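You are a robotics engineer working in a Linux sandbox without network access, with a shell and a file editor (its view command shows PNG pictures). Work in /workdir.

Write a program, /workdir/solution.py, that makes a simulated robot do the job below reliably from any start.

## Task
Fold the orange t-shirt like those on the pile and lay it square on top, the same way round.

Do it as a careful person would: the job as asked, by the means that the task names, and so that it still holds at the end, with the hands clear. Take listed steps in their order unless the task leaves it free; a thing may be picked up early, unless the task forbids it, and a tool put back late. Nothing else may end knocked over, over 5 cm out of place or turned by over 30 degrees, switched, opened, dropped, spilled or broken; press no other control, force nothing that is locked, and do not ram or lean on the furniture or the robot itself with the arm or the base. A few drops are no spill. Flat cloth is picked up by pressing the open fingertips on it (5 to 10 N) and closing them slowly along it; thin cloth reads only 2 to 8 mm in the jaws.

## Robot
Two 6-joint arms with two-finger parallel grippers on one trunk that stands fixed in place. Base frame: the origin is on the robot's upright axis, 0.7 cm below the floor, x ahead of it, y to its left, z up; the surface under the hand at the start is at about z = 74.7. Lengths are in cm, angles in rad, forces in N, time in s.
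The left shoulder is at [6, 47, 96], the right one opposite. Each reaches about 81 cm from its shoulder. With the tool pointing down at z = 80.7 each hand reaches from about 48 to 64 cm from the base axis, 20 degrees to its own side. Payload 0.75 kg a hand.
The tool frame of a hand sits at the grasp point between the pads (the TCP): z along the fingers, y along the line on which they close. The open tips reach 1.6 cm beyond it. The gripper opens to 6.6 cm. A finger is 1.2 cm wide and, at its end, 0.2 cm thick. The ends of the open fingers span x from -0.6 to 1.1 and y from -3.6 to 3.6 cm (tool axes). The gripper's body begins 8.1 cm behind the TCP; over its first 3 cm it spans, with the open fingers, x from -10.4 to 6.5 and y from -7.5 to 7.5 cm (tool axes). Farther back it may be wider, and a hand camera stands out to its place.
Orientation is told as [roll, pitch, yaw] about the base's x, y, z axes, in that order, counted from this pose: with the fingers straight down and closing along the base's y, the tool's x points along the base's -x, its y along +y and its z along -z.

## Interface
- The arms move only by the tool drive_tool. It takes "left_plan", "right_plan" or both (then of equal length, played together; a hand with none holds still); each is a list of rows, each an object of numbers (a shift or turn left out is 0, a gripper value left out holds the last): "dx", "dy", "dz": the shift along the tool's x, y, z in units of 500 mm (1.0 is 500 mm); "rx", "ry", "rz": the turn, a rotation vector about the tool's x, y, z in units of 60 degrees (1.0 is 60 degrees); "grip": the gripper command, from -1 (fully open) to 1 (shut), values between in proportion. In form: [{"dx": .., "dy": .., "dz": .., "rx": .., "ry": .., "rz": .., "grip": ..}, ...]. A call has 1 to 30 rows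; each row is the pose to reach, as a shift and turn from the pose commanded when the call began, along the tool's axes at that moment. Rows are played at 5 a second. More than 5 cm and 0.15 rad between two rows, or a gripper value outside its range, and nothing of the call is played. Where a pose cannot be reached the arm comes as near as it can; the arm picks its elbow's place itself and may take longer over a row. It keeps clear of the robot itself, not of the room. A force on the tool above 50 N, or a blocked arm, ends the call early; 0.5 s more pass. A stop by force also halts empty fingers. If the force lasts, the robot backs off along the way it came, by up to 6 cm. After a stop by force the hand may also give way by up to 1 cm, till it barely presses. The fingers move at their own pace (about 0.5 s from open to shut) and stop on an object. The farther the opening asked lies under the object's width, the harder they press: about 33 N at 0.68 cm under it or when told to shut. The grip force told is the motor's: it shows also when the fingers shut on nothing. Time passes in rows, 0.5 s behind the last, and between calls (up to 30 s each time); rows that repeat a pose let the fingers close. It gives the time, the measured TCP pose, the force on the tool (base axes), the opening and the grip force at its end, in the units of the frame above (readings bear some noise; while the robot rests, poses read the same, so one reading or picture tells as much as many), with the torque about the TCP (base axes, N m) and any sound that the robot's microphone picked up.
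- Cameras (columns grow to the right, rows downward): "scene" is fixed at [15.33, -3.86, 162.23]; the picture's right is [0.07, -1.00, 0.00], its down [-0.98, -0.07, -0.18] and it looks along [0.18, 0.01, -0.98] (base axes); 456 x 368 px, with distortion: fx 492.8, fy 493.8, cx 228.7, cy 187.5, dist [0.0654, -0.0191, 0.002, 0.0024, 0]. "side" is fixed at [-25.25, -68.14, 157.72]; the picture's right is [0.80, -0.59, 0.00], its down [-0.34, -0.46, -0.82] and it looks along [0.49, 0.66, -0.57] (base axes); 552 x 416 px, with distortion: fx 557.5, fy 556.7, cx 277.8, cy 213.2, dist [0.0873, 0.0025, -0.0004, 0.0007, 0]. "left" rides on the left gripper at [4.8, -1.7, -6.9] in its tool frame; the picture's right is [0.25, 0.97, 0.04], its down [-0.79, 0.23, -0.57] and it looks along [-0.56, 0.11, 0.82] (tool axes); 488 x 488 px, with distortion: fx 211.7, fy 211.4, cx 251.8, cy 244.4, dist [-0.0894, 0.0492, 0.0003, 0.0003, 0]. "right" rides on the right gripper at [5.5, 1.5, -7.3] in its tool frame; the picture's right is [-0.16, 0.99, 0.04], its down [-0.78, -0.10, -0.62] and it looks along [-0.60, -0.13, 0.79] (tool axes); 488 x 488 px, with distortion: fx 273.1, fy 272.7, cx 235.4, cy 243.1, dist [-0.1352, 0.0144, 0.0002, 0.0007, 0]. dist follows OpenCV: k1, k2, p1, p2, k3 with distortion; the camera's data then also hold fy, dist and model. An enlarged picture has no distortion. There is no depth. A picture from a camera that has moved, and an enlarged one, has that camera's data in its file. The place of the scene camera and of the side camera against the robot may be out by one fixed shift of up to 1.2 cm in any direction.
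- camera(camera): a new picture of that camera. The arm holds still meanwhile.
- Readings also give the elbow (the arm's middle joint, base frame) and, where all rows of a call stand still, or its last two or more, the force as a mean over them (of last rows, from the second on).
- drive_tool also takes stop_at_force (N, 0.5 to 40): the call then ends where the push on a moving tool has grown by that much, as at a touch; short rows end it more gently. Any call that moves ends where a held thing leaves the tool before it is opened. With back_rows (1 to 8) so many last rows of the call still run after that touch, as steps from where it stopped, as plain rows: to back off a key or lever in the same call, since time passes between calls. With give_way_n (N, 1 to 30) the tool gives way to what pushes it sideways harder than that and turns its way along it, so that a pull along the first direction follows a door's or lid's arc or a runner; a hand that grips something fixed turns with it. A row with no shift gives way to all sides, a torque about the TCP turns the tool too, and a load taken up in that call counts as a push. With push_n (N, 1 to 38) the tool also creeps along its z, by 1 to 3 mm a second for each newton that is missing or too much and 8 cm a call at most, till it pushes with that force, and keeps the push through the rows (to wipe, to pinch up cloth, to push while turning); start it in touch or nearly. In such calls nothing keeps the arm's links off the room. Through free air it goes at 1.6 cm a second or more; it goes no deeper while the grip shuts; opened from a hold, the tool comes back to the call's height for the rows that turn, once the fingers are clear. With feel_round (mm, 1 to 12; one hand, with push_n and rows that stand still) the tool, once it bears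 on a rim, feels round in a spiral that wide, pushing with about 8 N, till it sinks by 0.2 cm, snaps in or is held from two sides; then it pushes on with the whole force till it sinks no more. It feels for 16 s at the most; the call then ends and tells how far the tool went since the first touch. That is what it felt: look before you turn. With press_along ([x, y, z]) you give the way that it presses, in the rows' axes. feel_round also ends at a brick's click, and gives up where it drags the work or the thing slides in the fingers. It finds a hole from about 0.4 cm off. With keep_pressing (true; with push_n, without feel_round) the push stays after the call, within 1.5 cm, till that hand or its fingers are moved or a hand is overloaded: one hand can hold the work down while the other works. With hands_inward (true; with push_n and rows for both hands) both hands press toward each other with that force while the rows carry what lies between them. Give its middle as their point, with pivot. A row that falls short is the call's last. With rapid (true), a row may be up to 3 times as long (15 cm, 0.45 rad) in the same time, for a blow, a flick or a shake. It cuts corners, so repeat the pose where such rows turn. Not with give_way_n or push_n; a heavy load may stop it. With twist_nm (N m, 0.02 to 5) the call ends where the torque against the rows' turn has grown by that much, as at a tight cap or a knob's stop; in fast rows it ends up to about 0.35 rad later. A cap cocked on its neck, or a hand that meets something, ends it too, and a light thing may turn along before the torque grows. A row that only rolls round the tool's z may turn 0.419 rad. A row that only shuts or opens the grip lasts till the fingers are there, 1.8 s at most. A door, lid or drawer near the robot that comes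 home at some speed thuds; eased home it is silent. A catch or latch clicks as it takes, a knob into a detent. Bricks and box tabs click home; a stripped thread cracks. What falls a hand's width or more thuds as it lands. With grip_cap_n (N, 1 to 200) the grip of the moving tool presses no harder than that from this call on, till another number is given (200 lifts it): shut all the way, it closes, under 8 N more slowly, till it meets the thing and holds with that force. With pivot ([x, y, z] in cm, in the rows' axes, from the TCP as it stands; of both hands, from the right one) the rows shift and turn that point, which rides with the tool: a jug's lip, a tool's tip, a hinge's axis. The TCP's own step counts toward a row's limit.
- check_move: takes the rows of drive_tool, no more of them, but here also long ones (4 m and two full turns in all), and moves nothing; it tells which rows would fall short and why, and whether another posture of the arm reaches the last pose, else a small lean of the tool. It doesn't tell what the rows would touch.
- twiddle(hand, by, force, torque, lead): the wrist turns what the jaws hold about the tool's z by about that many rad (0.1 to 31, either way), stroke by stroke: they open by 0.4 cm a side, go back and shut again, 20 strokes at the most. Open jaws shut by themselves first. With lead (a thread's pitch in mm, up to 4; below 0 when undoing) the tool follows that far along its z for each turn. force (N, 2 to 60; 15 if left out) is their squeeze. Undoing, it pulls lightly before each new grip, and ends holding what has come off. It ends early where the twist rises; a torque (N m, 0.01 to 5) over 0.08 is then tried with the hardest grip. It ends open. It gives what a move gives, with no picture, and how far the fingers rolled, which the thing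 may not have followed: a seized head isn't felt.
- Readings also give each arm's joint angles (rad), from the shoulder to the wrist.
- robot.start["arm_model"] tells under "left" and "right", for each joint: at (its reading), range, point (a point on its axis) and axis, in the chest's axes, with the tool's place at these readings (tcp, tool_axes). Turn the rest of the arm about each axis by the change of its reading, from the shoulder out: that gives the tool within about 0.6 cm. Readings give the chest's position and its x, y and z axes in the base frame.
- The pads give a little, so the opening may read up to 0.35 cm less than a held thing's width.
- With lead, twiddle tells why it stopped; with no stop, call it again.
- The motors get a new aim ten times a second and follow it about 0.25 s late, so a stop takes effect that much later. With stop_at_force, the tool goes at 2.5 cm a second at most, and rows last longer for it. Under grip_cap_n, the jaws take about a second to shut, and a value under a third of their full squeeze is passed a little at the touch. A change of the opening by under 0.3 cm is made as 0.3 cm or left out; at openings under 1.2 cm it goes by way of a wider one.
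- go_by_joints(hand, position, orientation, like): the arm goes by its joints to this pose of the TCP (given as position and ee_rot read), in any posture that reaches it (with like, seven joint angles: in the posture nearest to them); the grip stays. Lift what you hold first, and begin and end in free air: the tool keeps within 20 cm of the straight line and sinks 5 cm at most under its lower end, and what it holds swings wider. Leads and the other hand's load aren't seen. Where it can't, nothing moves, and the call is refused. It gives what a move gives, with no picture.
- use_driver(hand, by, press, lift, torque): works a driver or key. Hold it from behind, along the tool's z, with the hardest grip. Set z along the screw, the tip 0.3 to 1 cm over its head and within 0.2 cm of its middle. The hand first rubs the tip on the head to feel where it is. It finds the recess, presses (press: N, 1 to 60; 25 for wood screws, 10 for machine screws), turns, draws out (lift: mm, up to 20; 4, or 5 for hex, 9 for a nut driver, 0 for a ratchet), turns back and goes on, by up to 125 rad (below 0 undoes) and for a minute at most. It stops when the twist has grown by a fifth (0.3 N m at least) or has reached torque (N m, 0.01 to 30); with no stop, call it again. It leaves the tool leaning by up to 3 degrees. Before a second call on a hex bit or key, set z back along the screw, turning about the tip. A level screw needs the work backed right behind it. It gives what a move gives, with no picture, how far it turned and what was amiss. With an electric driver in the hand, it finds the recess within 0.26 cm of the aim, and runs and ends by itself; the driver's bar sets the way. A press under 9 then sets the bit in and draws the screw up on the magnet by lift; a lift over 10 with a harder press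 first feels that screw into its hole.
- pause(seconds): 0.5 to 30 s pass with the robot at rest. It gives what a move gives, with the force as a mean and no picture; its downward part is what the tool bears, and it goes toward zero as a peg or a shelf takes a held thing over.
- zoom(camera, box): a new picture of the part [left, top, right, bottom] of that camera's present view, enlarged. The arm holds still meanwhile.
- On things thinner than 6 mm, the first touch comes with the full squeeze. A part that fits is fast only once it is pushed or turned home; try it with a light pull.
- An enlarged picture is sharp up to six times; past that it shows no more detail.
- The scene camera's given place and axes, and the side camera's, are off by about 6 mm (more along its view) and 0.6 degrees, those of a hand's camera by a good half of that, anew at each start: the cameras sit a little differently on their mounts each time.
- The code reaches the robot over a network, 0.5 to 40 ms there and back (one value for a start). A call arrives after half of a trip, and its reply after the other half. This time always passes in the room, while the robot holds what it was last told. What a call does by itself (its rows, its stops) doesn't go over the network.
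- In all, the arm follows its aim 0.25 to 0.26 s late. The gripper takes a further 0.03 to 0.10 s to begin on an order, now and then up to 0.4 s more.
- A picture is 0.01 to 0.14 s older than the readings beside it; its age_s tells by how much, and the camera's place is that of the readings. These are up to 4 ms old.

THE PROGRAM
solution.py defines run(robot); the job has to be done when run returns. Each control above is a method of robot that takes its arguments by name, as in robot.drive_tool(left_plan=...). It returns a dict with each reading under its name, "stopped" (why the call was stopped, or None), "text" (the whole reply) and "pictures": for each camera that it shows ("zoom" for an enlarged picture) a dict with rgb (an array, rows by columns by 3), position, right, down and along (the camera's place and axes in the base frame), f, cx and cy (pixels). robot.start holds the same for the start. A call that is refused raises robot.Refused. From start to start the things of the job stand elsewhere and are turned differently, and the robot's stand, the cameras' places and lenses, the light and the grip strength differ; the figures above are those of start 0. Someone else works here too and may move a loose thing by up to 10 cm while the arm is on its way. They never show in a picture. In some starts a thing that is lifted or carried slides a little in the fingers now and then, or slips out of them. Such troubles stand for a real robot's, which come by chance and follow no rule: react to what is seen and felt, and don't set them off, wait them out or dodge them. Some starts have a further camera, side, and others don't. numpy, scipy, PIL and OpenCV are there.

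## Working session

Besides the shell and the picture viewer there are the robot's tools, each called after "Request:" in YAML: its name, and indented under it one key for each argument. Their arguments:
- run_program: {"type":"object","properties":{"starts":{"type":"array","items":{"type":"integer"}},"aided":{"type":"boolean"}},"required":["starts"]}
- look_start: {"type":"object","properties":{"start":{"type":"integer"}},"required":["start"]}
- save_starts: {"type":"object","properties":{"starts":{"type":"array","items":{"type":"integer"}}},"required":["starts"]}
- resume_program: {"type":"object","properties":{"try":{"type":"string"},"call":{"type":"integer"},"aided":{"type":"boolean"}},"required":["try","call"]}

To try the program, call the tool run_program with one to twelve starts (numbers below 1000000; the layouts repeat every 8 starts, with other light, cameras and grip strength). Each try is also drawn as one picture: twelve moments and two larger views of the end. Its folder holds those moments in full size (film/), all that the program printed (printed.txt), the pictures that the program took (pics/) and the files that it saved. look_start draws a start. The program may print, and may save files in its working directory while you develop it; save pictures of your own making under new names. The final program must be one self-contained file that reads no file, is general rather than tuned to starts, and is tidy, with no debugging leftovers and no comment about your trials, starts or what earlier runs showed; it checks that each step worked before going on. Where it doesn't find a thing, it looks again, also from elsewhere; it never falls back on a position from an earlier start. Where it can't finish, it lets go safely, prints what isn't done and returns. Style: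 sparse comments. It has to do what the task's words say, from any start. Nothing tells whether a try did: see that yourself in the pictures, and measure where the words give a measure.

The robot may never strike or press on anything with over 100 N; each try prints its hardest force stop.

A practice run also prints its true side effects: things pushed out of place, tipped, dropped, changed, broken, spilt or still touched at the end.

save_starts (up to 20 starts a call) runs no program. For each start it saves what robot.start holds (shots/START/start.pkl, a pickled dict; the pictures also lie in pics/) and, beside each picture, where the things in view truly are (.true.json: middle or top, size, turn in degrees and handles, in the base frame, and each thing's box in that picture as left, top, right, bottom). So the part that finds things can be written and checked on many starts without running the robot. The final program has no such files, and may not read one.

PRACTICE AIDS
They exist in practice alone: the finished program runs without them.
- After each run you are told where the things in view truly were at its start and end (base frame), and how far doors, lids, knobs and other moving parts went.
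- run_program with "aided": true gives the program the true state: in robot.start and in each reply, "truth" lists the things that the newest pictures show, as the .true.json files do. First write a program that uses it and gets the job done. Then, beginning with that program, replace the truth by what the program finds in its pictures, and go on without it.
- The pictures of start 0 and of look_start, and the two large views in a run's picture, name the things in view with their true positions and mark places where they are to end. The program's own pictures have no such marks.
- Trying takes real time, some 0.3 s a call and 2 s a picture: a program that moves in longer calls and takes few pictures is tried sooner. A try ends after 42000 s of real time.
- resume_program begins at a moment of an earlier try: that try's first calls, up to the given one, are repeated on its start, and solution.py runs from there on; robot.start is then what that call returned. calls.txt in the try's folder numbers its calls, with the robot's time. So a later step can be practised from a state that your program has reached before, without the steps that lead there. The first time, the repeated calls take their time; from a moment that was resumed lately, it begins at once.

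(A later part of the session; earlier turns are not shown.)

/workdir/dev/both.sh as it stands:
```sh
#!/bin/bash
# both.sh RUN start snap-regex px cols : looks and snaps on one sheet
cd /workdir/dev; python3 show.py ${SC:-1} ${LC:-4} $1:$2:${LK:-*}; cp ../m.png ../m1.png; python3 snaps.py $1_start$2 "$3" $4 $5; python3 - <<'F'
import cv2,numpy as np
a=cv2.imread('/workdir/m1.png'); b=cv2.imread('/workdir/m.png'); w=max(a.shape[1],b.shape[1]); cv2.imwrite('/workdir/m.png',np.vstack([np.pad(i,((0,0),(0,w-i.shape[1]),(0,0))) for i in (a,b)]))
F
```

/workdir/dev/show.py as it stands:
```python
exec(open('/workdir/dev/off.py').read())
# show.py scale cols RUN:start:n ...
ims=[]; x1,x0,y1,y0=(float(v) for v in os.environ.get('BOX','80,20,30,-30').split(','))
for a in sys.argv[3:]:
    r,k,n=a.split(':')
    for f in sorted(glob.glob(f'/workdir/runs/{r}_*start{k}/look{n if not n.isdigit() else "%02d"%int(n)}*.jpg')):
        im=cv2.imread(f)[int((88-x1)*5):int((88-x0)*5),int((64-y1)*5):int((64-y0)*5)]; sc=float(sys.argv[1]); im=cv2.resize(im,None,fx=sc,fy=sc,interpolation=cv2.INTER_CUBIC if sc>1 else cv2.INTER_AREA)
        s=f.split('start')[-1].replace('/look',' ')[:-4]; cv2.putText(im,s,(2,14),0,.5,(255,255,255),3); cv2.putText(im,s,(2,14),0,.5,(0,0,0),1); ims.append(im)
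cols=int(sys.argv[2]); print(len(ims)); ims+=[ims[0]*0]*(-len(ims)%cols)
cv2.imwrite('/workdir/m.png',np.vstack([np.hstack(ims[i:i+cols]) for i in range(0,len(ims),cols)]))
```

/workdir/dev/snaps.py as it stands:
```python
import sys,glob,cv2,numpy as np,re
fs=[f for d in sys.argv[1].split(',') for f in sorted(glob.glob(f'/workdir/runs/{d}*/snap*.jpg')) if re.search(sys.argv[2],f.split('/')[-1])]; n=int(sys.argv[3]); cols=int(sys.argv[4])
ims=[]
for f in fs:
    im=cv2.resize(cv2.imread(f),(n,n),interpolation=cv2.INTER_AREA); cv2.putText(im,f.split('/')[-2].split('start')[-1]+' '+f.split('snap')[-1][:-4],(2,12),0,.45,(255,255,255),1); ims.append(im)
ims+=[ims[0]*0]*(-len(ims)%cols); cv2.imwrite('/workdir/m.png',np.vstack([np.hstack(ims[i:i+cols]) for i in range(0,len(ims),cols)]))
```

```bash
cd /workdir/dev; cat vision.py; cd ../runs; for s in 64 67 71 78 79; do echo == $s; grep -n -A12 '^DO fold' 040_start$s/log.txt | head -14 | cut -c1-420; done
```

```text
SCALE = 5
X_MAX, X_MIN, Y_MAX, Y_MIN = 88, 12, 64, -72
GRID = np.stack(np.meshgrid(X_MAX - np.arange((X_MAX - X_MIN) * SCALE) / SCALE,
                            Y_MAX - np.arange((Y_MAX - Y_MIN) * SCALE) / SCALE, indexing='ij'), -1).astype('f4')


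def to_world(pixels):
    return np.array([X_MAX, Y_MAX]) - np.asarray(pixels, float)[..., ::-1] / SCALE


def to_pixels(xy):
    return ((np.array([X_MAX, Y_MAX]) - np.asarray(xy, float)) * SCALE)[..., ::-1]


def sample(image, xy):
    p = to_pixels(xy)
    return ndimage.map_coordinates(image, [np.atleast_1d(p[..., 1]), np.atleast_1d(p[..., 0])], order=1, mode='nearest')


def disc(radius):
    size = 2 * int(round(radius * SCALE)) + 1
    return cv2.getStructuringElement(cv2.MORPH_ELLIPSE, (size, size))


def morph(mask, operation, radius):
    return cv2.morphologyEx(mask.astype('u1'), operation, disc(radius)) > 0


def blur(image, cm):
    return cv2.GaussianBlur(image.astype('f4'), (0, 0), cm * SCALE)


def polygon(points):
    image = np.zeros(GRID.shape[:2], 'u1')
    cv2.fillPoly(image, [np.round(to_pixels(points) * 16).astype('i4')], 1, shift=4)
    return image > 0


def blobs(mask, least):
    labels, count = ndimage.label(mask)
    sizes = np.bincount(labels.ravel(), minlength=count + 1)
    return [labels == i for i in np.argsort(-sizes) if i and sizes[i] >= least * SCALE ** 2]


def area(mask):
    return mask.sum() / SCALE ** 2


def outline(mask):
    contour = max(cv2.findContours(mask.astype('u1'), cv2.RETR_EXTERNAL, cv2.CHAIN_APPROX_NONE)[0], key=len)
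    return to_world(contour[:, 0])


class View:
    """Enlarged pictures from one camera place, with the correction of that place."""

    def __init__(self, tiles, tool=None):
        self.tiles, self.tool = tiles, tool
        self.origin = np.array(tiles[0]['position'], float)
        self.pivot = self.origin if tool is None else tool[0]
        self.spread = np.repeat([.012, .9] if tool is None else [.07, .4], 3)
        self.error = np.zeros(6)

    def place(self, error=None):
        error = self.error if error is None else error
        spin = turn(error[:3])
        return self.pivot + spin @ (self.origin - self.pivot) + error[3:], spin

    def ground(self, rays, z, error=None):
        centre, spin = self.place(error)
        rays = rays @ spin.T
        return centre[:2] + rays[:, :2] * (z - centre[2]) / rays[:, 2:]

    def rays(self, xy, z, error=None):
        centre, spin = self.place(error)
        return (np.column_stack([xy, np.full(len(xy), z)]) - centre) @ spin

    def flat(self, z):
        """The picture laid onto the level z, and where it shows that level."""
        rays = self.rays(GRID.reshape(-1, 2), z).astype('f4')
        free = np.ones(len(rays), bool)
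        if self.tool is not None:
            pos, rot = self.tool
            fingers = np.cross(rot[:, 1], pos + rot @ [1.5, 0, TIP + .2] - self.origin)
            free = rays @ fingers * (rot[:, 0] @ fingers) > 0
        total, weight = np.zeros((*GRID.shape[:2], 3), 'f4'), np.zeros(GRID.shape[:2], 'f4')
        for tile in self.tiles:
            depth = np.maximum(rays @ np.float32(tile['along']), 1e-3)
            u = (rays @ np.float32(tile['right']) / depth * tile['f'] + tile['cx']).reshape(weight.shape).astype('f4')
            v = (rays @ np.float32(tile['down']) / depth * tile['f'] + tile['cy']).reshape(weight.shape).astype('f4')
            rows, columns = tile['rgb'].shape[:2]
            inside = np.clip(np.minimum(np.minimum(u, columns - 1 - u), np.minimum(v, rows - 1 - v)) - 1, 0, 30)
            rgb = cv2.remap(cv2.GaussianBlur(tile['rgb'], (0, 0), .6), u, v, cv2.INTER_LINEAR).astype('f4')
            inside *= free.reshape(weight.shape) & (rgb.max(2) > 2)
            shared = (inside > 0) & (weight > 0)
            if shared.sum() > 200:
                rgb *= total[shared].sum(0) / (rgb[shared] * weight[shared, None]).sum(0)
            total += rgb * inside[..., None]
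            weight += inside
        return total / np.maximum(weight, 1e-6)[..., None], weight > 0

    def find_grain(self, z):
        rgb, seen = self.flat(z)
        seen = seen & (rgb.max(2) > 40)
        red = chroma(rgb)[..., 0]
        bare = morph(seen & (abs(red - np.median(red[seen])) < .17), cv2.MORPH_ERODE, .8)

        def mean(image, cm):
            return blur(image * bare, cm) / (blur(bare, cm) + 1e-4)
        grey = np.log(rgb.mean(2) + 4)
        grain = (mean(grey, .16) - mean(grey, .8)) * bare
        self.grain, self.bare, self.rgb = grain / np.sqrt(mean(grain ** 2, 2.4) + 1e-5), bare, rgb

    def classify(self, z, table):
        """Which parts of the level z show cloth, the print's green, or bare table."""
        self.rgb, seen = self.flat(z)
        self.seen = seen = morph(seen, cv2.MORPH_ERODE, .4)
        tint, light = chroma(self.rgb), self.rgb.max(2)
        sample = seen & table & (light > 40)
        if area(sample) < 50:
            self.cloth = self.green = self.print = self.clear = sample & False
            return
        wood = sample & (tint[..., 0] < np.percentile(tint[sample, 0], 25) + .12)
        self.green = sample & (tint[..., 0] < min(np.median(tint[wood, 0]) - .15, .02)) & (tint[..., 1] > .35)
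        tint -= np.median(tint[wood], 0)
        red = sample & (tint[..., 0] > .25)
        orange = np.median(tint[red], 0) if area(red) > 30 else np.array([.4, .4])
        weights = orange * [1, .25]
        share = tint @ (weights / (weights @ orange))
        cloth = morph(seen & (share > .55) & (tint[..., 0] > .12), cv2.MORPH_OPEN, .2)
        self.green = morph(morph(self.green, cv2.MORPH_CLOSE, .6), cv2.MORPH_OPEN, .4) & morph(cloth, cv2.MORPH_DILATE, 5)
        self.cloth = ndimage.binary_fill_holes(morph(cloth | self.green, cv2.MORPH_CLOSE, .3))
        self.print = morph(self.cloth & ~cloth, cv2.MORPH_OPEN, 1)
        self.clear = seen & ~self.cloth & (abs(share) < .55) & (light > .35 * np.median(light[wood]))

    def features(self):
        image = np.clip(128 + 45 * self.grain, 0, 255).astype('u1')
        points, looks = cv2.SIFT_create(contrastThreshold=.02, edgeThreshold=30).detectAndCompute(image, self.bare.astype('u1'))
        return to_world(np.reshape([p.pt for p in points], (-1, 2)) - .25), looks


def match_features(a, b):
    """Rough pairs of table points, found however far the views are off."""
    (spots_a, looks_a), (spots_b, looks_b) = a, b
    if min(len(spots_a), len(spots_b)) < 10:
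        return np.zeros((0, 2, 2))
    pairs = np.reshape([(spots_a[m.queryIdx], spots_b[m.trainIdx]) for m, n in cv2.BFMatcher().knnMatch(looks_a, looks_b, k=2)
                        if m.distance < .85 * n.distance], (-1, 2, 2))
    pairs = pairs[np.linalg.norm(pairs[:, 0] - pairs[:, 1], axis=1) < 16]
    if len(pairs) < 12:
        return pairs[:0]
    good = cv2.findHomography(pairs[:, 0], pairs[:, 1], cv2.RANSAC, .45)[1]
    return pairs[good[:, 0] > 0] if good is not None and good.sum() >= 12 else pairs[:0]


def match_patches(a, b, reach):
    """Exact pairs of table points in two views that agree to within reach."""
    h, w, r = 12, 20, int(reach * SCALE)
    shared = cv2.blur((a.bare & b.bare).astype('f4'), (2 * w + 1, 2 * h + 1))
    pairs = []
    for row in range(h + r, shared.shape[0] - h - r, 16):
        for column in range(w + r, shared.shape[1] - w - r, 24):
            if shared[row, column] < .9:
                continue
            score = cv2.matchTemplate(b.grain[row - h - r:row + h + r + 1, column - w - r:column + w + r + 1],
                                      a.grain[row - h:row + h + 1, column - w:column + w + 1], cv2.TM_CCOEFF_NORMED)
            _, best, _, (u, v) = cv2.minMaxLoc(score)
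            if best < .65 or not (0 < u < 2 * r and 0 < v < 2 * r):
                continue
            n = score[v - 1:v + 2, u - 1:u + 2]
            mixed = (n[2, 2] + n[0, 0] - n[0, 2] - n[2, 0]) / 4
            bend = np.array([[n[1, 0] + n[1, 2] - 2 * best, mixed], [mixed, n[0, 1] + n[2, 1] - 2 * best]])
            if np.linalg.det(bend) > 1e-5:
                fine = np.linalg.solve(bend, [(n[1, 0] - n[1, 2]) / 2, (n[0, 1] - n[2, 1]) / 2])
                pairs.append(to_world([[column, row], np.array([column + u - r, row + v - r]) + fine]))
    return np.reshape(pairs, (-1, 2, 2))


def adjust(free, links, z, z_spread, noise):
    """Correct the free views' places and the table's height so that paired points coincide."""
    links = [(a, b, a.rays(pairs[:, 0], z), b.rays(pairs[:, 1], z)) for a, b, pairs in links if len(pairs) >= 3]
    if not links:
        return z

    def residuals(x):
        errors = {v: x[6 * i:6 * i + 6] for i, v in enumerate(free)}
        gaps = []
        for a, b, rays_a, rays_b in links:
            rays = b.rays(a.ground(rays_a, x[-1], errors.get(a)), x[-1], errors.get(b))
            gaps.append((rays * rays_b[:, 2:] / rays[:, 2:] - rays_b)[:, :2])
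        gaps = np.concatenate(gaps) / [noise, 3 * noise]
        gaps /= np.sqrt(1 + soft * np.sum(gaps ** 2, axis=1, keepdims=True) ** power)
        return np.concatenate([gaps.ravel(), *[errors[v] / v.spread for v in free], [(x[-1] - z) / z_spread]])
    x = np.concatenate([*[v.error for v in free], [z]])
    for soft, power in ((1, .5), (.25, .9)):
        x = least_squares(residuals, x, x_scale='jac', max_nfev=20, ftol=1e-4).x
    for i, v in enumerate(free):
        v.error = x[6 * i:6 * i + 6]
    return x[-1]


def register(free, known, z, z_spread, rough=True):
    """Bring views into line with each other and with known ones; gives the table's height and the matched points."""
    couples = [(a, b) for i, a in enumerate(free) for b in known + free[:i]]
    for view in free:
        view.find_grain(z)
    if rough:
        found = {view: view.features() for view in known + free}
        adjust(free, [(a, b, match_features(found[a], found[b])) for a, b in couples], z, z_spread, .2)
    for reach, noise in ((2.5, .1), (1.2, .05)):
        for view in free:
            view.find_grain(z)
        links = [(a, b, match_patches(a, b, reach)) for a, b in couples]
        z = adjust(free, links, z, z_spread, noise)
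    for view in free:
        view.find_grain(z)
    return z, links
== 64
238:DO fold
239-fold side 1 [[-12.5, 15.7], [-43.3, 13.1]] 9.461161127887774 [[59.7, 9.9], [28.7, 6.4]]
240-pinch left [59.09 18.72] -87 [ 0. -5.  3.]
241-pinch right [28.5  14.64] -87 [  0. -33.  43.]
242-  l t262.2 (4s) cmd [58.3 23.3 79.8] err [-0. -0. -0.] F [ 2.5 -0.5  1.9] gap 4.93 
243-  r t262.2 (4s) cmd [24.3 16.8 80.7] err [-0. -0. -0.] F [0.5 2.3 2.5] gap 5.09 
244-  ! None ["right hand out of reach, approached as far as the arm can: row 15 (row 15: the arm would meet the robot's body; short by 1.4 cm and 0.0 rad)"]
245-SETBACK an arm could not get to the cloth
246-  l t263.9 (1s) cmd [58.3 23.3 89.8] err [-0.5  0.3 -2.2] F [-0.2 -0.3 -3.9] gap 6.59 
247-  r t263.9 (1s) cmd [24.3 16.8 90.7] err [ 0.2 -0.6 -2.6] F [-0.4 -1.1 -3.9] gap 6.59 
248-  l t268.7 (3s) cmd [ 30.  45. 112.] err [ 0.2 -0.4 -0.3] F [ 4.8 -0.9  4.2] gap 6.59 
249-  r t268.7 (3s) cmd [ 30. -45. 112.] err [-0.4 -0.2 -0.9] F [-0.2 -0.1 -4.2] gap 6.59 
250-  l t271.3 (1s) cmd [ 30.  45. 112.] err [-0.1 -0.1 -0.4] F [-1.2  0.6 -0.7] gap 6.59 
--
== 67
234:DO fold
235-fold side 1 [[-12.5, 15.2], [-43.3, 13.4]] 10.085383790939522 [[59.5, 11.8], [28.7, 6.7]]
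236-pinch left [58.96 18.44] -86 [-0. -5.  4.]
237-pinch right [28.41 14.28] -86 [  0. -31.  44.]
238-  l t269.1 (4s) cmd [58.  23.1 79.3] err [-0. -0. -0.] F [ 1.4 -0.3  1.4] gap 5.11 
239-  r t269.1 (4s) cmd [24.4 16.4 80.5] err [-0. -0. -0.] F [0.8 3.2 2.4] gap 4.97 
240-  ! None ["right hand out of reach, approached as far as the arm can: row 15 (row 15: the arm would meet the robot's body; short by 1.9 cm and 0.0 rad)"]
241-SETBACK an arm could not get to the cloth
242-  l t270.8 (1s) cmd [58.  23.1 89.3] err [-0.4  0.2 -2.4] F [ 1.4 -1.3 -3.5] gap 6.59 
243-  r t270.8 (1s) cmd [24.4 16.4 90.5] err [ 0.1 -0.8 -2.7] F [-0.1 -0.2 -3.2] gap 6.59 
244-  l t275.5 (3s) cmd [ 30.  45. 112.] err [-0.1 -0.2 -0.6] F [ 4.  -1.2  2.4] gap 6.59 
245-  r t275.5 (3s) cmd [ 30. -45. 112.] err [-0.2 -0.2 -1.1] F [-0.7  0.1 -5. ] gap 6.59 
246-  l t278.1 (1s) cmd [ 30.  45. 112.] err [-0.2 -0.1 -0.5] F [-3.8 -0.7 -3. ] gap 6.59 
--
== 71
283:DO fold
284-fold side 1 [[-14.5, 19.5], [-44.5, 13.4]] 9.504369861724644 [[60.4, 2.1], [29.6, 4.8]]
285-pinch left [60.17 18.84] -92 [ 0. -7. -2.]
286-pinch right [29.99 13.67] -92 [ -0. -33.  40.]
287-  l t311.1 (4s) cmd [59.8 23.2 78.5] err [-0. -0. -0.] F [ 3.3 -0.9  2.4] gap 5.12 
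288-  r t311.1 (4s) cmd [25.9 15.8 79.4] err [-0. -0. -0.] F [-0.3 -0.2  1.9] gap 4.93 
289-  ! None ["right hand out of reach, approached as far as the arm can: row 15 (row 15: the arm would meet the robot's body; short by 1.5 cm and 0.0 rad)"]
290-SETBACK an arm could not get to the cloth
291-  l t312.9 (1s) cmd [59.8 23.2 88.5] err [-0.5  0.4 -2.3] F [-1.2  0.  -3.6] gap 6.60 
292-  r t312.9 (1s) cmd [25.9 15.8 89.4] err [-0.1 -0.5 -2.7] F [-0.7  0.5 -3.6] gap 6.60 
293-  l t317.6 (3s) cmd [ 30.  45. 112.] err [-0.2 -0.3 -0.1] F [ 4.1 -1.7  3.9] gap 6.60 
294-  r t317.6 (3s) cmd [ 30. -45. 112.] err [ 0.   0.1 -1.1] F [-1.8  1.7 -3.6] gap 6.60 
295-  l t320.3 (1s) cmd [ 30.  45. 112.] err [-0.1 -0.1 -0.4] F [ 0.6 -1.   0.4] gap 6.60 
--
== 78
209:DO fold
210-fold side 1 [[-12.5, 17.8], [-43.2, 13.5]] 9.403261664420947 [[59.7, 4.6], [28.5, 4.4]]
211-pinch left [59.29 17.79] -90 [ 0. -7. -0.]
212-pinch right [28.6 13.5] -90 [ -0. -29.  42.]
213-  l t244.8 (4s) cmd [58.7 22.2 78.6] err [-0. -0. -0.] F [ 1.2 -0.1  2.1] gap 4.96 
214-  r t244.8 (4s) cmd [24.8 15.6 79.7] err [-0. -0. -0.] F [1.  1.  2.2] gap 4.96 
215-  ! None ["right hand out of reach, approached as far as the arm can: row 15 (row 15: the arm would meet the robot's body; short by 1.6 cm and 0.0 rad)"]
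216-SETBACK an arm could not get to the cloth
217-  l t246.5 (1s) cmd [58.7 22.2 88.6] err [-0.3  0.3 -2. ] F [-1.4 -0.6 -3.7] gap 6.56 
218-  r t246.5 (1s) cmd [24.8 15.6 89.7] err [ 0.1 -0.6 -2.6] F [ 0.3  0.  -3.5] gap 6.56 
219-  l t251.2 (4s) cmd [ 30.  45. 112.] err [ 0.1  0.1 -0.3] F [ 5.7 -0.5  4.5] gap 6.56 
220-  r t251.2 (4s) cmd [ 30. -45. 112.] err [-0.5 -0.1 -1.4] F [ 0.3 -0.9 -3.1] gap 6.56 
221-  l t253.9 (1s) cmd [ 30.  45. 112.] err [-0.1  0.1 -0.5] F [-2.   1.1 -2.7] gap 6.56 
--
== 79
209:DO fold
210-fold side 1 [[-12.5, 16.4], [-43.9, 14.0]] 9.625842128238048 [[60.5, 7.6], [28.9, 3.7]]
211-pinch left [59.7  17.49] -87 [ 0. -9.  3.]
212-pinch right [28.47 13.43] -87 [  0. -29.  43.]
213-  l t228.6 (4s) cmd [58.5 21.9 78.4] err [-0. -0. -0.] F [ 2.4 -0.4  2.7] gap 4.98 
214-  r t228.6 (4s) cmd [24.6 15.5 80.4] err [-0. -0. -0.] F [0.2 2.1 1.6] gap 4.96 
215-  ! None ["right hand out of reach, approached as far as the arm can: row 15 (row 15: the arm would meet the robot's body; short by 2.3 cm and 0.0 rad)"]
216-SETBACK an arm could not get to the cloth
217-  l t230.4 (14s) cmd [58.5 21.9 88.4] err [-0.4  0.3 -2.2] F [-0.9 -0.4 -3.3] gap 6.57 
218-  r t230.4 (14s) cmd [24.6 15.5 90.4] err [-0.1 -0.5 -2.5] F [-0.5 -0.9 -3.4] gap 6.55 
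219-  l t235.1 (4s) cmd [ 30.  45. 112.] err [ 0.1 -0.2 -0. ] F [ 3.7 -0.5  3.6] gap 6.57 
220-  r t235.1 (4s) cmd [ 30. -45. 112.] err [-0.  -0.2 -1.2] F [-1.7  0.4 -3. ] gap 6.55 
221-  l t237.7 (1s) cmd [ 30.  45. 112.] err [ 0.1 -0.1 -0.2] F [0.8 0.9 3.1] gap 6.57 
--
```

```bash
cd /workdir/runs; grep -v '^  [lr] t' 040_start69/log.txt | cut -c1-260 | head -70; cd ../dev; SC=.55 LC=4 ./both.sh 040 69 '.*' 300 4
```

```text
  ! stopped in row 13 (left hand): the force on the tool changed by as much as was asked; the commanded pose now lies on the row's line, as far along as the tool got ["stopped in row 13 (left hand): the force on the tool changed by as much as was asked; the co
table z 73.88 stereo 75.31 [[22.0, -58.0], [81.0, -58.0], [81.0, 51.0], [22.0, 51.0]]
links [442, 311, 270, 308, 285, 256, 233, 131, 232]
pile [ 53.23 -20.06] -3 [21.8  19.74  5.66]
LOOK 1 survey area 316 [[41.6, 13.6, 74.0], [47.7, 13.1, 75.9], [52.3, 3.9, 73.9], [41.3, 17.0, 73.9]] [58.8, 10.7, 74.0] 0.2 real 83
 slabs [[53.8, -19.8], [53.7, -20.4]]
pile [ 52.93 -39.05] 2 [21.97 19.52  4.95]
LOOK 2 room area 313 [[41.6, 13.6, 74.0], [47.7, 13.1, 75.9], [52.3, 3.9, 73.9], [41.3, 17.0, 73.9]] [58.8, 10.7, 74.0] 0.2 real 161
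 slabs [[53.4, -39.5], [53.5, -39.0], [54.1, -37.7]]
SIDES [] up True
DO loosen
pinch left [41.14 19.43] -41 [ 0.  0. 49.]
LOOK 3 open area 503 [[45.6, 13.8, 75.9], [43.8, 0.0, 74.0], [37.2, -3.8, 74.8], [37.4, 33.5, 73.9]] [42.6, 10.7, 77.2] 0.3 real 531
 slabs [[53.4, -39.5], [53.5, -39.0], [54.1, -37.7]]
SIDES [] up True
DO loosen
pinch left [36.66  0.15] 74 [  0.   0. -16.]
LOOK 4 trail area 387 [[40.9, -4.1, 74.0], [39.5, 11.1, 73.9], [40.5, 19.6, 103.5], [46.6, -4.9, 74.3]] [34.4, 7.6, 82.0] 0.22 real 758
 slabs [[53.4, -39.5], [53.5, -39.0], [54.1, -37.7]]
pinch right [46.3  -2.98] 162 [-0. -7. 72.]
span 42.0 reached 40.9
span 45.0 reached 43.7
span 48.0 reached 46.3
span 51.0 reached 48.6
span 54.0 reached 50.7
LOOK 5 open area 1385 [[62.6, -12.0, 74.0], [58.8, 20.3, 75.3], [26.0, 24.2, 75.9], [27.4, -25.4, 74.0]] [25.0, -0.4, 74.0] 0.75 real 1109
 slabs [[53.4, -39.5], [53.5, -39.0], [54.1, -37.7]]
BODY [61.44  4.55] -174 fit 0.97 surplus 5 [26.27 25.3 ] [7.14 5.27] [0.17 2.13] True
SIDES [(np.float32(1.0), -175, [28.0, -26.0], [62.0, -12.0], False), (np.float32(-1.0), -173, [28.0, 26.0], [59.0, 21.0], False)] up True
pinch left [56.48 17.8 ] -134 [  0.  -2. -44.]
pinch right [59.27 -9.47] 143 [ -0. -22.  53.]
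DO open_out
 snap hung [[56.1, -13.1, 124.0], [55.0, 13.8, 123.3], [55.2, 21.2, 85.7], [56.3, -22.6, 87.4]] [56.7, -2.6, 77.1] [0.28, 0.2]
LOOK 7 face area 1518 [[29.3, -13.9, 75.1], [29.5, 14.1, 76.6], [65.6, 22.2, 75.1], [64.8, -26.5, 75.0]] [72.4, -1.9, 74.6] 0.89 real 1289
 slabs [[53.4, -39.5], [53.5, -39.0], [54.1, -37.7]]
LOOK 8 open area 1720 [[27.3, -15.7, 74.3], [27.4, 15.9, 74.0], [65.6, 22.2, 75.1], [64.8, -26.5, 75.0]] [72.4, -1.9, 74.6] 0.91 real 1390
 slabs [[53.4, -39.5], [53.5, -39.0], [54.1, -37.7]]
BODY [26.6   0.29] -3 fit 0.85 surplus 30 [25.36 25.81] [ 0.1 -1.5] [2.47 1.93] False
SIDES [(np.float32(1.0), -2, [65.0, 23.0], [28.0, 17.0], False), (np.float32(-1.0), -2, [64.0, -28.0], [26.0, -16.0], False)] up False
pinch left [64.4  19.69] -108 [  0. -17. -18.]
pinch right [ 62.13 -24.78] 129 [ 0. -7. 39.]
DO lay_taut
span 42.0 reached 40.8
span 45.0 reached 43.5
span 48.0 reached 46.5
span 51.0 reached 49.6
span 54.0 reached 52.4
span 57.0 reached 55.2
pile [ 54.31 -28.67] 17 [21.73 21.7   5.52]
LOOK 9 open area 1623 [[63.2, -15.7, 74.0], [61.4, 16.3, 74.0], [29.9, 26.2, 75.9], [31.4, -26.5, 76.8]] [38.9, 0.2, 74.5] 0.72 real 1997
 slabs [[37.7, -32.2]]
pile [ 54.68 -40.25] 2 [21.18 19.89  4.98]
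LOOK 10 room area 1635 [[63.2, -15.7, 74.0], [61.4, 16.3, 74.0], [29.9, 26.2, 75.9], [32.7, -26.0, 77.1]] [38.9, 0.2, 74.5] 0.72 real 2132
 slabs [[37.6, -35.2], [55.6, -41.7]]
SIDES [(np.float32(1.0), 180, [34.0, -26.0], [64.0, -15.0], False), (np.float32(-1.0), -178, [28.0, 27.0], [61.0, 18.0], False)] up False
pinch left [29.6  23.69] -72 [ 0.  0. 18.]
pinch right [ 31.54 -29.23] -124 [  0.   0. -34.]
DO lay_taut
span 42.0 reached 41.4
span 45.0 reached 44.3
span 48.0 reached 47.2
span 51.0 reached 50.3
span 54.0 reached 53.1
span 57.0 reached 56.1
LOOK 11 open area 628 [[57.8, -0.3, 74.0], [58.5, 28.5, 74.0], [28.1, 26.0, 75.7], [35.2, 28.3, 74.3]] [53.4, 23.7, 75.5] 0.35 real 2838
 slabs [[35.6, -32.5], [55.6, -41.9]]
SIDES [] up False
DO loosen
pinch left [63.71 14.62] 177 [ -0. -34. -55.]
LOOK 12 trail area 534 [[43.7, 22.5, 84.2], [42.9, 22.6, 94.1], [33.8, 11.2, 73.9], [31.1, -5.5, 74.2]] [49.3, 4.4, 74.0] 0.27 real 3042
12
```

View /workdir/m.png

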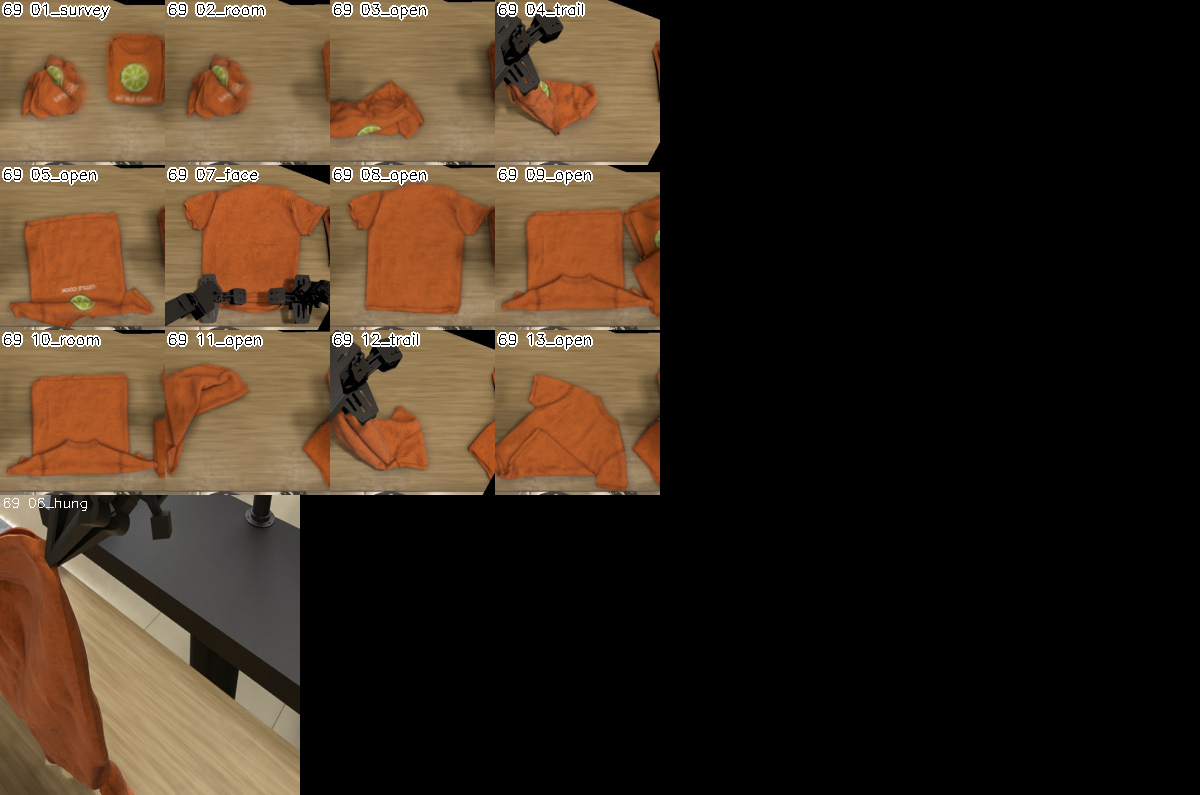

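```bash
cd /workdir/runs; awk '/^LOOK 8/,/^LOOK 9/' 040_start69/log.txt | grep -v '^  l t' | cut -c1-160 | head -30; head -20 040_start69/log.txt | cut -c1-170; grep -h '^table z' 040_*/log.txt | cut -c1-30; grep -h '^LOOK 1 ' 040_*/log.txt | cut -c1-140
```

```text
LOOK 8 open area 1720 [[27.3, -15.7, 74.3], [27.4, 15.9, 74.0], [65.6, 22.2, 75.1], [64.8, -26.5, 75.0]] [72.4, -1.9, 74.6] 0.91 real 1390
 slabs [[53.4, -39.5], [53.5, -39.0], [54.1, -37.7]]
BODY [26.6   0.29] -3 fit 0.85 surplus 30 [25.36 25.81] [ 0.1 -1.5] [2.47 1.93] False
SIDES [(np.float32(1.0), -2, [65.0, 23.0], [28.0, 17.0], False), (np.float32(-1.0), -2, [64.0, -28.0], [26.0, -16.0], False)] up False
pinch left [64.4  19.69] -108 [  0. -17. -18.]
pinch right [ 62.13 -24.78] 129 [ 0. -7. 39.]
  r t177.3 (7s) cmd [ 64.8 -28.5  79.7] err [-0.5 -0.1 -1.3] F [-14.6  -5.3   2.4] gap 5.18 
  r t178.2 (16s) cmd [ 64.1 -26.8  77.6] err [-0.3 -0.4 -0.9] F [-6.6 -2.9  3. ] gap 5.18 
  r t178.9 (17s) cmd [ 63.8 -26.5  77.3] err [-0.1 -0.7 -1. ] F [7.4 1.3 2.7] gap 5.18 
  r t181.4 (84s) cmd [ 62.2 -24.5  77.3] err [ 1.3 -2.5 -1.4] F [ 0.6 -5.5  9.1] gap 0.53 {'push_n': 6}
DO lay_taut
  r t184.3 (88s) cmd [ 57.  -19.  117.5] err [ 0.5  0.4 -3.6] F [-0.8 -0.4 -5.3] gap 0.53 
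  r t185.2 (25s) cmd [ 57.  -21.  117.5] err [ 0.4  0.6 -3.1] F [ 1.   1.1 -2. ] gap 0.53 
span 42.0 reached 40.8
  r t185.9 (21s) cmd [ 57.  -22.5 117.5] err [ 0.7  0.8 -3.1] F [9.8 4.6 3. ] gap 0.53 
span 45.0 reached 43.5
  r t186.7 (18s) cmd [ 57.  -24.  117.5] err [ 0.6  0.8 -2.9] F [14.   6.5  5.8] gap 0.53 
span 48.0 reached 46.5
  r t187.4 (20s) cmd [ 57.  -25.5 117.5] err [ 0.6  0.8 -3. ] F [13.   5.9  5.9] gap 0.53 
span 51.0 reached 49.6
  r t188.1 (21s) cmd [ 57.  -27.  117.5] err [ 0.6  0.9 -2.9] F [11.8  5.6  4.3] gap 0.53 
span 54.0 reached 52.4
  r t188.8 (21s) cmd [ 57.  -28.5 117.5] err [ 0.5  0.9 -3. ] F [7.9 4.8 1.1] gap 0.53 
span 57.0 reached 55.2
  r t193.1 (129s) cmd [ 28.5 -27.1  77.3] err [ 0.8  0.1 -0.3] F [5.2 1.  8.9] gap 0.50 {'rapid': True}
  r t194.8 (52s) cmd [ 28.5 -27.1  87.3] err [-0.6 -0.4 -1.7] F [-0.1 -0.7 -3.4] gap 4.51 
  r t198.0 (70s) cmd [ 30. -45. 112.] err [ 0.   0.2 -1.7] F [-1.7 -0.6 -3.5] gap 6.61 
  r t201.4 (1s) cmd [ 34. -21. 119.] err [ 0.1 -0.3 -0.6] F [-6.5 -7.  -7.6] gap 6.61 
  r t202.6 (1s) cmd [ 37.5 -20.  120. ] err [ 0.1 -0.3 -0.6] F [-7.  -7.2 -8.2] gap 6.61 
  r t203.7 (1s) cmd [ 41. -19. 120.] err [ 0.3  0.1 -0.7] F [5.4 5.1 6.5] gap 6.61 
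  l t3.6 (2s) cmd [ 30.  45. 112.] err [ 0.3 -0.1 -0. ] F [ 5.1 -0.7  3.4] gap 6.61 
  r t3.6 (2s) cmd [ 30. -45. 112.] err [-0.1 -0.  -0.7] F [ 0.7  0.1 -2.1] gap 6.61 
  l t7.0 (1s) cmd [ 34.  21. 119.] err [ 0.2  0.1 -0.6] F [-5.8  5.9 -7.6] gap 6.61 
  r t7.0 (1s) cmd [ 34. -21. 119.] err [-0.  -0.3 -0.8] F [-5.3 -6.9 -8.1] gap 6.61 
  l t8.2 (1s) cmd [ 37.5  20.  120. ] err [ 0.1  0.2 -0.6] F [-7.3  7.2 -9.1] gap 6.61 
  r t8.2 (1s) cmd [ 37.5 -20.  120. ] err [ 0.2 -0.1 -0.9] F [-7.8 -7.  -8.4] gap 6.61 
  l t9.3 (1s) cmd [ 41.  19. 120.] err [ 0.4 -0.1 -0.9] F [ 2.8 -1.8  2.6] gap 6.61 
  r t9.3 (1s) cmd [ 41. -19. 120.] err [ 0.1 -0.1 -0.5] F [-2.8 -3.  -1.4] gap 6.61 
  r t11.3 (1s) cmd [ 44. -44. 120.] err [ 0.3  0.2 -1.2] F [5.7 1.4 3.7] gap 6.61 
  r t12.6 (1s) cmd [ 36. -46. 119.] err [ 0.6  0.3 -0.5] F [6.7 1.3 5.1] gap 6.61 
  l t25.3 (6s) cmd [50.6 35.8 80.9] err [-0.2 -0.  -0.4] F [1.7 0.4 1.3] gap 6.61 
  l t28.3 (2s) cmd [50.4 35.8 75.5] err [-0. -0. -0.] F [2.2 0.5 4.1] gap 6.58 {'stop_at_force': 6}
  ! stopped in row 13 (left hand): the force on the tool changed by as much as was asked; the commanded pose now lies on the row's line, as far along as the tool got ["st
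  l t29.0 (1s) cmd [50.4 35.8 75.1] err [-0.  -0.   0.4] F [-3.7 -0.1  6.3] gap 6.58 
  l t30.6 (1s) cmd [50.6 35.8 95.3] err [-0.3  0.  -1.2] F [ 0.6  0.4 -3.6] gap 6.61 
table z 73.88 stereo 75.31 [[22.0, -58.0], [81.0, -58.0], [81.0, 51.0], [22.0, 51.0]]
links [442, 311, 270, 308, 285, 256, 233, 131, 232]
pile [ 53.23 -20.06] -3 [21.8  19.74  5.66]
LOOK 1 survey area 316 [[41.6, 13.6, 74.0], [47.7, 13.1, 75.9], [52.3, 3.9, 73.9], [41.3, 17.0, 73.9]] [58.8, 10.7, 74.0] 0.2 real 83
 slabs [[53.8, -19.8], [53.7, -20.4]]
table z 74.67 stereo 75.50 [[2
table z 74.92 stereo 74.51 [[2
table z 73.71 stereo 73.85 [[2
table z 73.97 stereo 74.08 [[1
table z 73.91 stereo 74.16 [[1
table z 73.88 stereo 75.31 [[2
table z 73.33 stereo 73.84 [[3
table z 73.37 stereo 72.34 [[1
table z 73.77 stereo 73.93 [[2
table z 73.86 stereo 73.80 [[2
table z 73.34 stereo 74.14 [[3
table z 73.33 stereo 72.92 [[1
LOOK 1 survey area 300 [[29.8, -14.2, 75.1], [33.1, -11.2, 75.5], [38.4, -14.7, 74.8], [31.3, 5.5, 74.8]] [42.5, -12.8, 74.9] 0.2 real 95
LOOK 1 survey area 377 [[42.5, -13.1, 75.9], [45.7, -8.1, 75.0], [44.4, -4.9, 74.8], [36.4, 12.9, 74.8]] [54.6, 3.9, 75.9] 0.23 real 95
LOOK 1 survey area 330 [[40.3, 12.6, 73.9], [44.9, 7.5, 73.8], [47.3, 2.6, 73.8], [38.9, 19.5, 73.8]] [59.2, 7.5, 75.0] 0.19 real 91
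LOOK 1 survey area 277 [[35.9, -6.6, 74.2], [41.8, -4.7, 75.2], [45.5, -12.7, 74.1], [37.5, 5.4, 74.1]] [54.5, -9.6, 74.7] 0.17 real 73
LOOK 1 survey area 327 [[37.5, -8.2, 74.1], [39.8, -16.2, 74.3], [44.6, -17.0, 74.0], [40.2, 1.5, 74.0]] [56.5, -9.6, 75.2] 0.2 real 80
LOOK 1 survey area 316 [[41.6, 13.6, 74.0], [47.7, 13.1, 75.9], [52.3, 3.9, 73.9], [41.3, 17.0, 73.9]] [58.8, 10.7, 74.0] 0.2 real 83
LOOK 1 survey area 270 [[43.1, -0.5, 74.3], [47.3, -4.7, 78.2], [45.1, -8.5, 73.4], [38.2, 10.2, 73.4]] [55.0, 0.5, 74.3] 0.17 real 97
LOOK 1 survey area 256 [[33.2, 1.2, 73.3], [40.7, -3.5, 73.6], [42.7, -4.0, 73.3], [35.6, 7.8, 73.3]] [49.4, -0.1, 73.3] 0.17 real 94
LOOK 1 survey area 326 [[40.3, 12.6, 73.9], [44.9, 7.5, 73.8], [47.3, 2.6, 73.8], [38.9, 19.5, 73.8]] [59.2, 7.5, 75.0] 0.19 real 90
LOOK 1 survey area 306 [[41.6, 13.6, 74.0], [47.7, 13.1, 75.9], [52.3, 3.9, 73.9], [41.3, 17.0, 73.9]] [58.8, 10.7, 74.0] 0.2 real 79
LOOK 1 survey area 277 [[43.1, -0.5, 74.3], [47.3, -4.7, 78.2], [45.1, -8.5, 73.4], [38.2, 10.2, 73.4]] [55.0, 0.5, 74.3] 0.17 real 81
LOOK 1 survey area 266 [[33.2, 1.2, 73.3], [40.7, -3.5, 73.6], [42.7, -4.0, 73.3], [35.6, 7.8, 73.3]] [49.4, -0.1, 73.3] 0.17 real 79
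```

```bash
cd /workdir/runs; awk '/^DO fold/,0' 040_start65/log.txt | grep -v '^  [lr] t' | cut -c1-330 | head -60; ls 040_start65 | grep jpg | tr '\n' ' '; cd ../dev; cat show.py; python3 show.py .8 5 040:65:*
```

```text
DO fold
fold side 1 [[-12.5, 18.0], [-43.6, 13.7]] 9.480936728781105 [[60.8, 5.6], [29.2, 4.2]]
pinch left [59.9  18.96] -88 [ 0. -7.  2.]
pinch right [28.96 13.65] -88 [ -0. -29.  42.]
  ! None ["right hand out of reach, approached as far as the arm can: row 1 (row 1: the arm would meet the robot's body; short by 2.2 cm and 0.0 rad)"]
  ! None ["right hand out of reach, approached as far as the arm can: row 1 (row 1: the arm would meet the robot's body; short by 2.7 cm and 0.017 rad)"]
SETBACK a hand has no hold of the cloth
LOOK 15 open area 1645 [[27.2, -15.1, 75.1], [26.7, 14.7, 75.0], [58.0, 17.9, 74.9], [66.1, -16.0, 75.0]] [73.2, 1.2, 74.9] 0.88 real 2769
 slabs [[48.2, -40.9], [47.9, -40.6], [48.4, -39.6]]
BODY [26.56 -0.1 ] 1 fit 0.92 surplus 15 [18.77 21.47] [-1.95 -2.25] [3.43 2.9 ] False
DO fold
fold side 1 [[-12.5, 14.2], [-43.4, 13.3]] 9.480936728781105 [[60.4, 8.9], [29.5, 4.7]]
pinch left [60.39 14.74] -89 [  0. -15.   1.]
pinch right [29.51 13.26] -89 [ -0. -28.  42.]
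over [[-0.6, -0.4, 4.3], [0.2, -0.6, 5.2]]
over [[0.7, 0.3, 5.1], [-0.2, 0.5, 4.0]]
over [[-0.1, 0.0, 2.0], [-0.0, -0.2, 2.1]]
LOOK 16 half area 1346 [[27.2, -15.0, 75.1], [28.8, 4.2, 76.3], [58.9, 4.6, 79.2], [66.1, -16.0, 75.0]] [73.3, 1.1, 74.9] 0.73 real 3085
 slabs [[48.2, -40.9], [47.9, -40.6], [48.4, -39.6]]
half [75.19  0.5 ] 1.0939553692961106 edge [10.5 10.7 10.9 11.  11.2 11.4 11.3 11.1 10.6 10.5 10.6 11.7 12. ] fit 0.7727272727272727 False
fold side -1 [[-15.0, -16.0], [-46.1, -13.1]] 8.11901944513932 [[60.7, -3.3], [29.2, -2.2]]
pinch right [ 60.5 -15.8] 91 [ -0. -14.   1.]
pinch left [ 29.35 -13.48] 91 [ -0. -29. -41.]
over [[-0.3, 0.5, 7.9], [0.2, 0.6, 6.6]]
over [[0.3, -0.2, 6.5], [-0.2, -0.4, 4.6]]
over [[0.1, -0.1, 2.8], [-0.2, 0.1, 2.2]]
LOOK 17 strip area 894 [[27.7, -1.5, 77.0], [28.8, 4.0, 76.3], [58.8, 4.6, 79.1], [60.8, -6.7, 76.2]] [73.3, 1.2, 74.9] 0.5 real 3356
 slabs [[48.2, -40.9], [47.9, -40.6], [48.4, -39.6]]
strip [75.36  1.72] 0.3039510005418455 widths [17.8 18.3 18.8 18.7 18.9 19.3 19.2 18.8 18.3 18.2 19.2 20.9 21. ] middles [-0.5  -0.35 -0.3  -0.15 -0.05  0.15  0.3   0.2   0.15  0.   -0.5  -0.25  0.2 ] hems [-48.  -48.9]
pinch left [31.03  7.53] 0 [-7. 12. 82.]
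pinch right [30.2 -5.2] 0 [  7.  12. -81.]
LOOK 18 drawn area 515 [[29.3, -1.5, 98.9], [29.7, 5.2, 98.3], [47.4, 4.0, 77.1], [49.0, -8.1, 76.2]] [61.6, -0.2, 74.9] 0.41 real 3513
 slabs [[48.2, -40.9], [47.9, -40.6], [48.4, -39.6]]
drawn 12.246067922268548 true 11.78346298844274 seen [-11.8 -11.7 -12.3 -12.7 -12.8 -12.8 -12.8 -12.8 -12.5 -11.8 -11.5 -12.1 -22.  -22.  -22. ] [np.float64(22.12252567750565), np.float64(22.051777142570373)]
over [[-0.1, -0.0, 20.3], [-0.1, -0.0, 21.0]]
over [[-0.1, 0.1, 9.2], [-0.3, 0.2, 9.5]]
over [[-0.1, -0.1, 3.4], [-0.2, 0.2, 3.5]]
pile [ 47.66 -40.48] -3 [22.51 19.94  4.86]
LOOK 19 packet area 476 [[61.3, -1.4, 75.1], [63.7, 7.7, 75.9], [49.9, 3.6, 76.2], [51.1, -8.3, 76.3]] [62.7, -0.6, 74.9] 0.28 real 3694
 slabs [[48.2, -40.9], [47.9, -40.6], [48.4, -39.6]]
packet [52.23  1.53] -3.594208284187526 size 23.8 21.3 fill 0.94 [[11.9, 12.0, 11.1, 11.0, 11.0, 11.4, 11.8, 12.6], [-11.6, -11.7, -11.8, -11.8, -11.9, -11.8, -11.7, -11.7]] [[10.1, 10.2, 10.5, 10.6, 10.7, 11.0, 11.1, 11.0], [-10.3, -10.2, -10.1, -10.1, -10.4, -11.3, -11.6, -11.2]] ([[39.9, -8.2, 75.7], [61.8, -8.3, 75.8], [63.7
pile [42.25 -7.34] -6 [22.32 19.22  4.8 ]
LOOK 20 packet area 492 [[43.0, 30.9, 75.1], [33.7, 33.2, 76.1], [36.1, 20.1, 76.2], [48.6, 20.1, 76.8]] [42.5, 32.4, 74.9] 0.28 real 3809
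 slabs [[42.0, -7.6], [41.9, -7.8]]
packet [40.04 21.75] 82.00186905271444 size 24.0 22.0 fill 0.93 [[11.3, 10.9, 10.8, 11.0, 11.6, 12.2, 12.1, 12.1], [-11.9, -12.0, -12.2, -12.1, -12.1, -11.9, -11.6, -11.4]] [[11.1, 11.0, 11.1, 11.1, 11.2, 11.3, 11.3, 11.2], [-9.4, -9.6, -10.0, -10.3, -11.1, -12.3, -12.3, -12.0]] ([[27.6, 11.5, 75.7], [47.1, 9.1, 76.3], [49.4, 31
SETBACK the shirt is not folded to size
LOOK 21 open area 491 [[43.0, 30.9, 75.1], [33.7, 33.2, 76.1], [36.1, 20.1, 76.2], [48.6, 20.1, 76.8]] [42.5, 32.4, 74.9] 0.28 real 3822
 slabs [[42.0, -7.6], [41.9, -7.8]]
FAILED out of time
real 3825.701339483261
look01_survey.jpg look02_room.jpg look03_open.jpg look04_trail.jpg look05_open.jpg look06_open.jpg look08_face.jpg look09_across.jpg look11_open.jpg look13_face.jpg look14_open.jpg look15_open.jpg look16_half.jpg look17_strip.jpg look18_drawn.jpg look19_packet.jpg look20_packet.jpg look21_open.jpg snap07_hung.jpg snap10_hung.jpg snap12_hung.jpg exec(open('/workdir/dev/off.py').read())
# show.py scale cols RUN:start:n ...
ims=[]; x1,x0,y1,y0=(float(v) for v in os.environ.get('BOX','80,20,30,-30').split(','))
for a in sys.argv[3:]:
    r,k,n=a.split(':')
    for f in sorted(glob.glob(f'/workdir/runs/{r}_*start{k}/look{n if not n.isdigit() else "%02d"%int(n)}*.jpg')):
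        im=cv2.imread(f)[int((88-x1)*5):int((88-x0)*5),int((64-y1)*5):int((64-y0)*5)]; sc=float(sys.argv[1]); im=cv2.resize(im,None,fx=sc,fy=sc,interpolation=cv2.INTER_CUBIC if sc>1 else cv2.INTER_AREA)
        s=f.split('start')[-1].replace('/look',' ')[:-4]; cv2.putText(im,s,(2,14),0,.5,(255,255,255),3); cv2.putText(im,s,(2,14),0,.5,(0,0,0),1); ims.append(im)
cols=int(sys.argv[2]); print(len(ims)); ims+=[ims[0]*0]*(-len(ims)%cols)
cv2.imwrite('/workdir/m.png',np.vstack([np.hstack(ims[i:i+cols]) for i in range(0,len(ims),cols)]))
18
```

View /workdir/m.png

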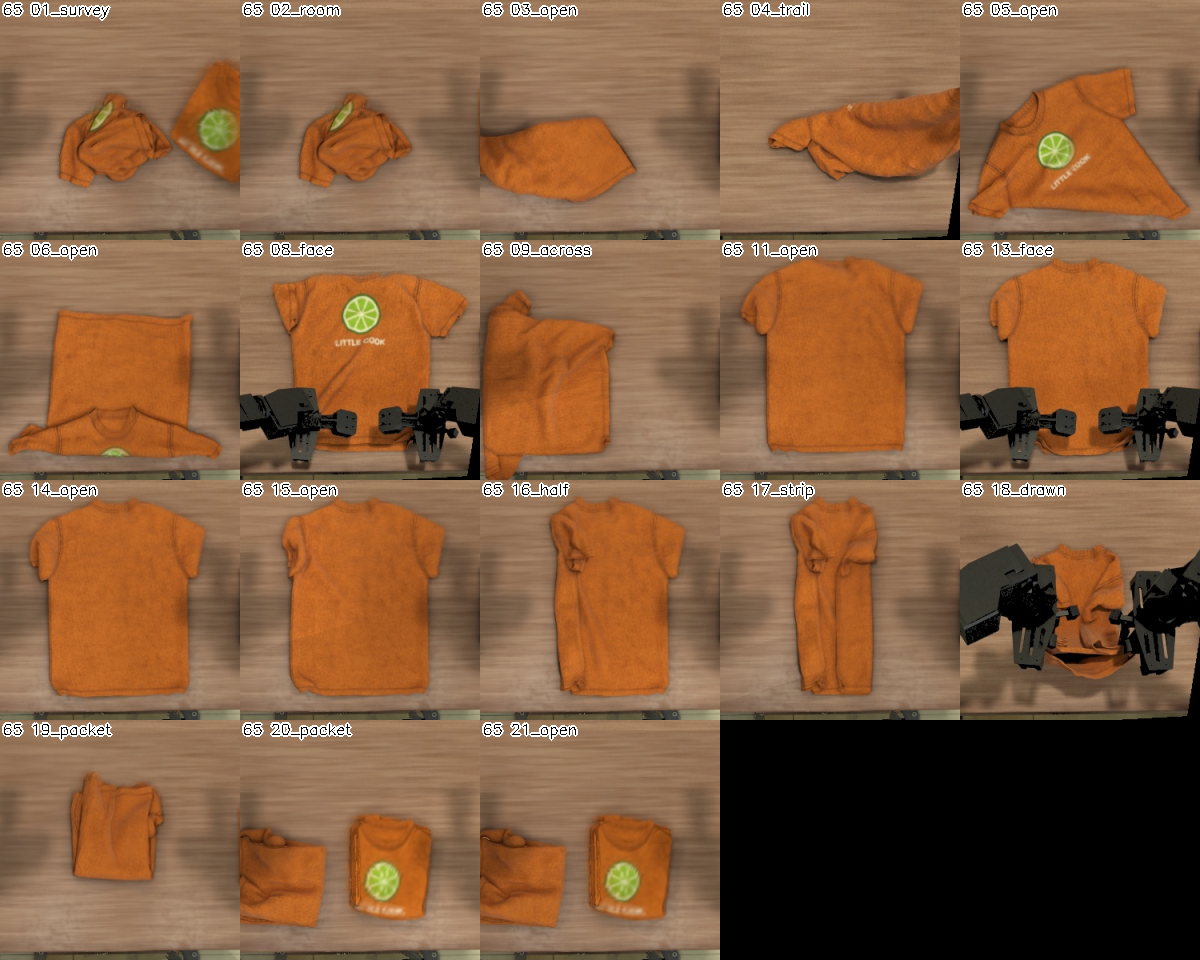

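```bash
cd /workdir/dev; BOX=78,22,24,-24 python3 show.py 1.7 3 040:65:14 040:65:15 040:65:16 040:65:17 040:65:18 040:65:19; cat raw2.py
```

```text
6
exec(open('/workdir/dev/off.py').read())
# raw2.py px cols RUN:start:look:views ... : the views of a look rectified round the pile top (or the shirt)
ims=[]; n=int(sys.argv[1])
for a in sys.argv[3:]:
    r,k,l,vs=a.split(':')
    for f in sorted(glob.glob(f'/workdir/runs/{r}_*start{k}/look*{l}*.pkl')):
        d=pickle.load(open(f,'rb')); V=load_views(d); t=next((t for t in d['truth'] if 'own_corners' in t),None); p=d['pile']
        onpile=t is None or t['top_z']>d['z']+5.8 and distance(t['centre'][:2],p['centre'])<8
        c=at(p['centre'],d['z']+p['height']+1) if onpile else at(t['centre'][:2],d['z']+1); R=float(os.environ.get('RAD',17))
        for i in vs:
            v=V[int(i)]; eye,spin=v.place(); w=unit(c-eye); rt=unit(np.cross(w,[1,0,0])); dn=np.cross(w,rt)
            g=np.linspace(-R,R,n); P=c+g[None,:,None]*rt+g[:,None,None]*dn; rays=(P-eye)@spin; im=np.zeros((n,n,3),'u1')
            for T in v.tiles:
                z=rays@T['along']; u=(rays@T['right']/z*T['f']+T['cx']).astype('f4'); q=(rays@T['down']/z*T['f']+T['cy']).astype('f4'); ok=(u>=0)&(q>=0)&(u<T['rgb'].shape[1]-1)&(q<T['rgb'].shape[0]-1)
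                im[ok]=cv2.remap(T['rgb'],u,q,cv2.INTER_LINEAR)[ok]
            im=im[...,::-1].copy(); cv2.putText(im,f.split('start')[-1].replace('/look',' ')[:-4]+' v'+i,(2,14),0,.5,(0,0,0),1); ims.append(im)
cols=int(sys.argv[2]); ims+=[ims[0]*0]*(-len(ims)%cols)
cv2.imwrite('/workdir/m.png',np.vstack([np.hstack(ims[i:i+cols]) for i in range(0,len(ims),cols)]))
```

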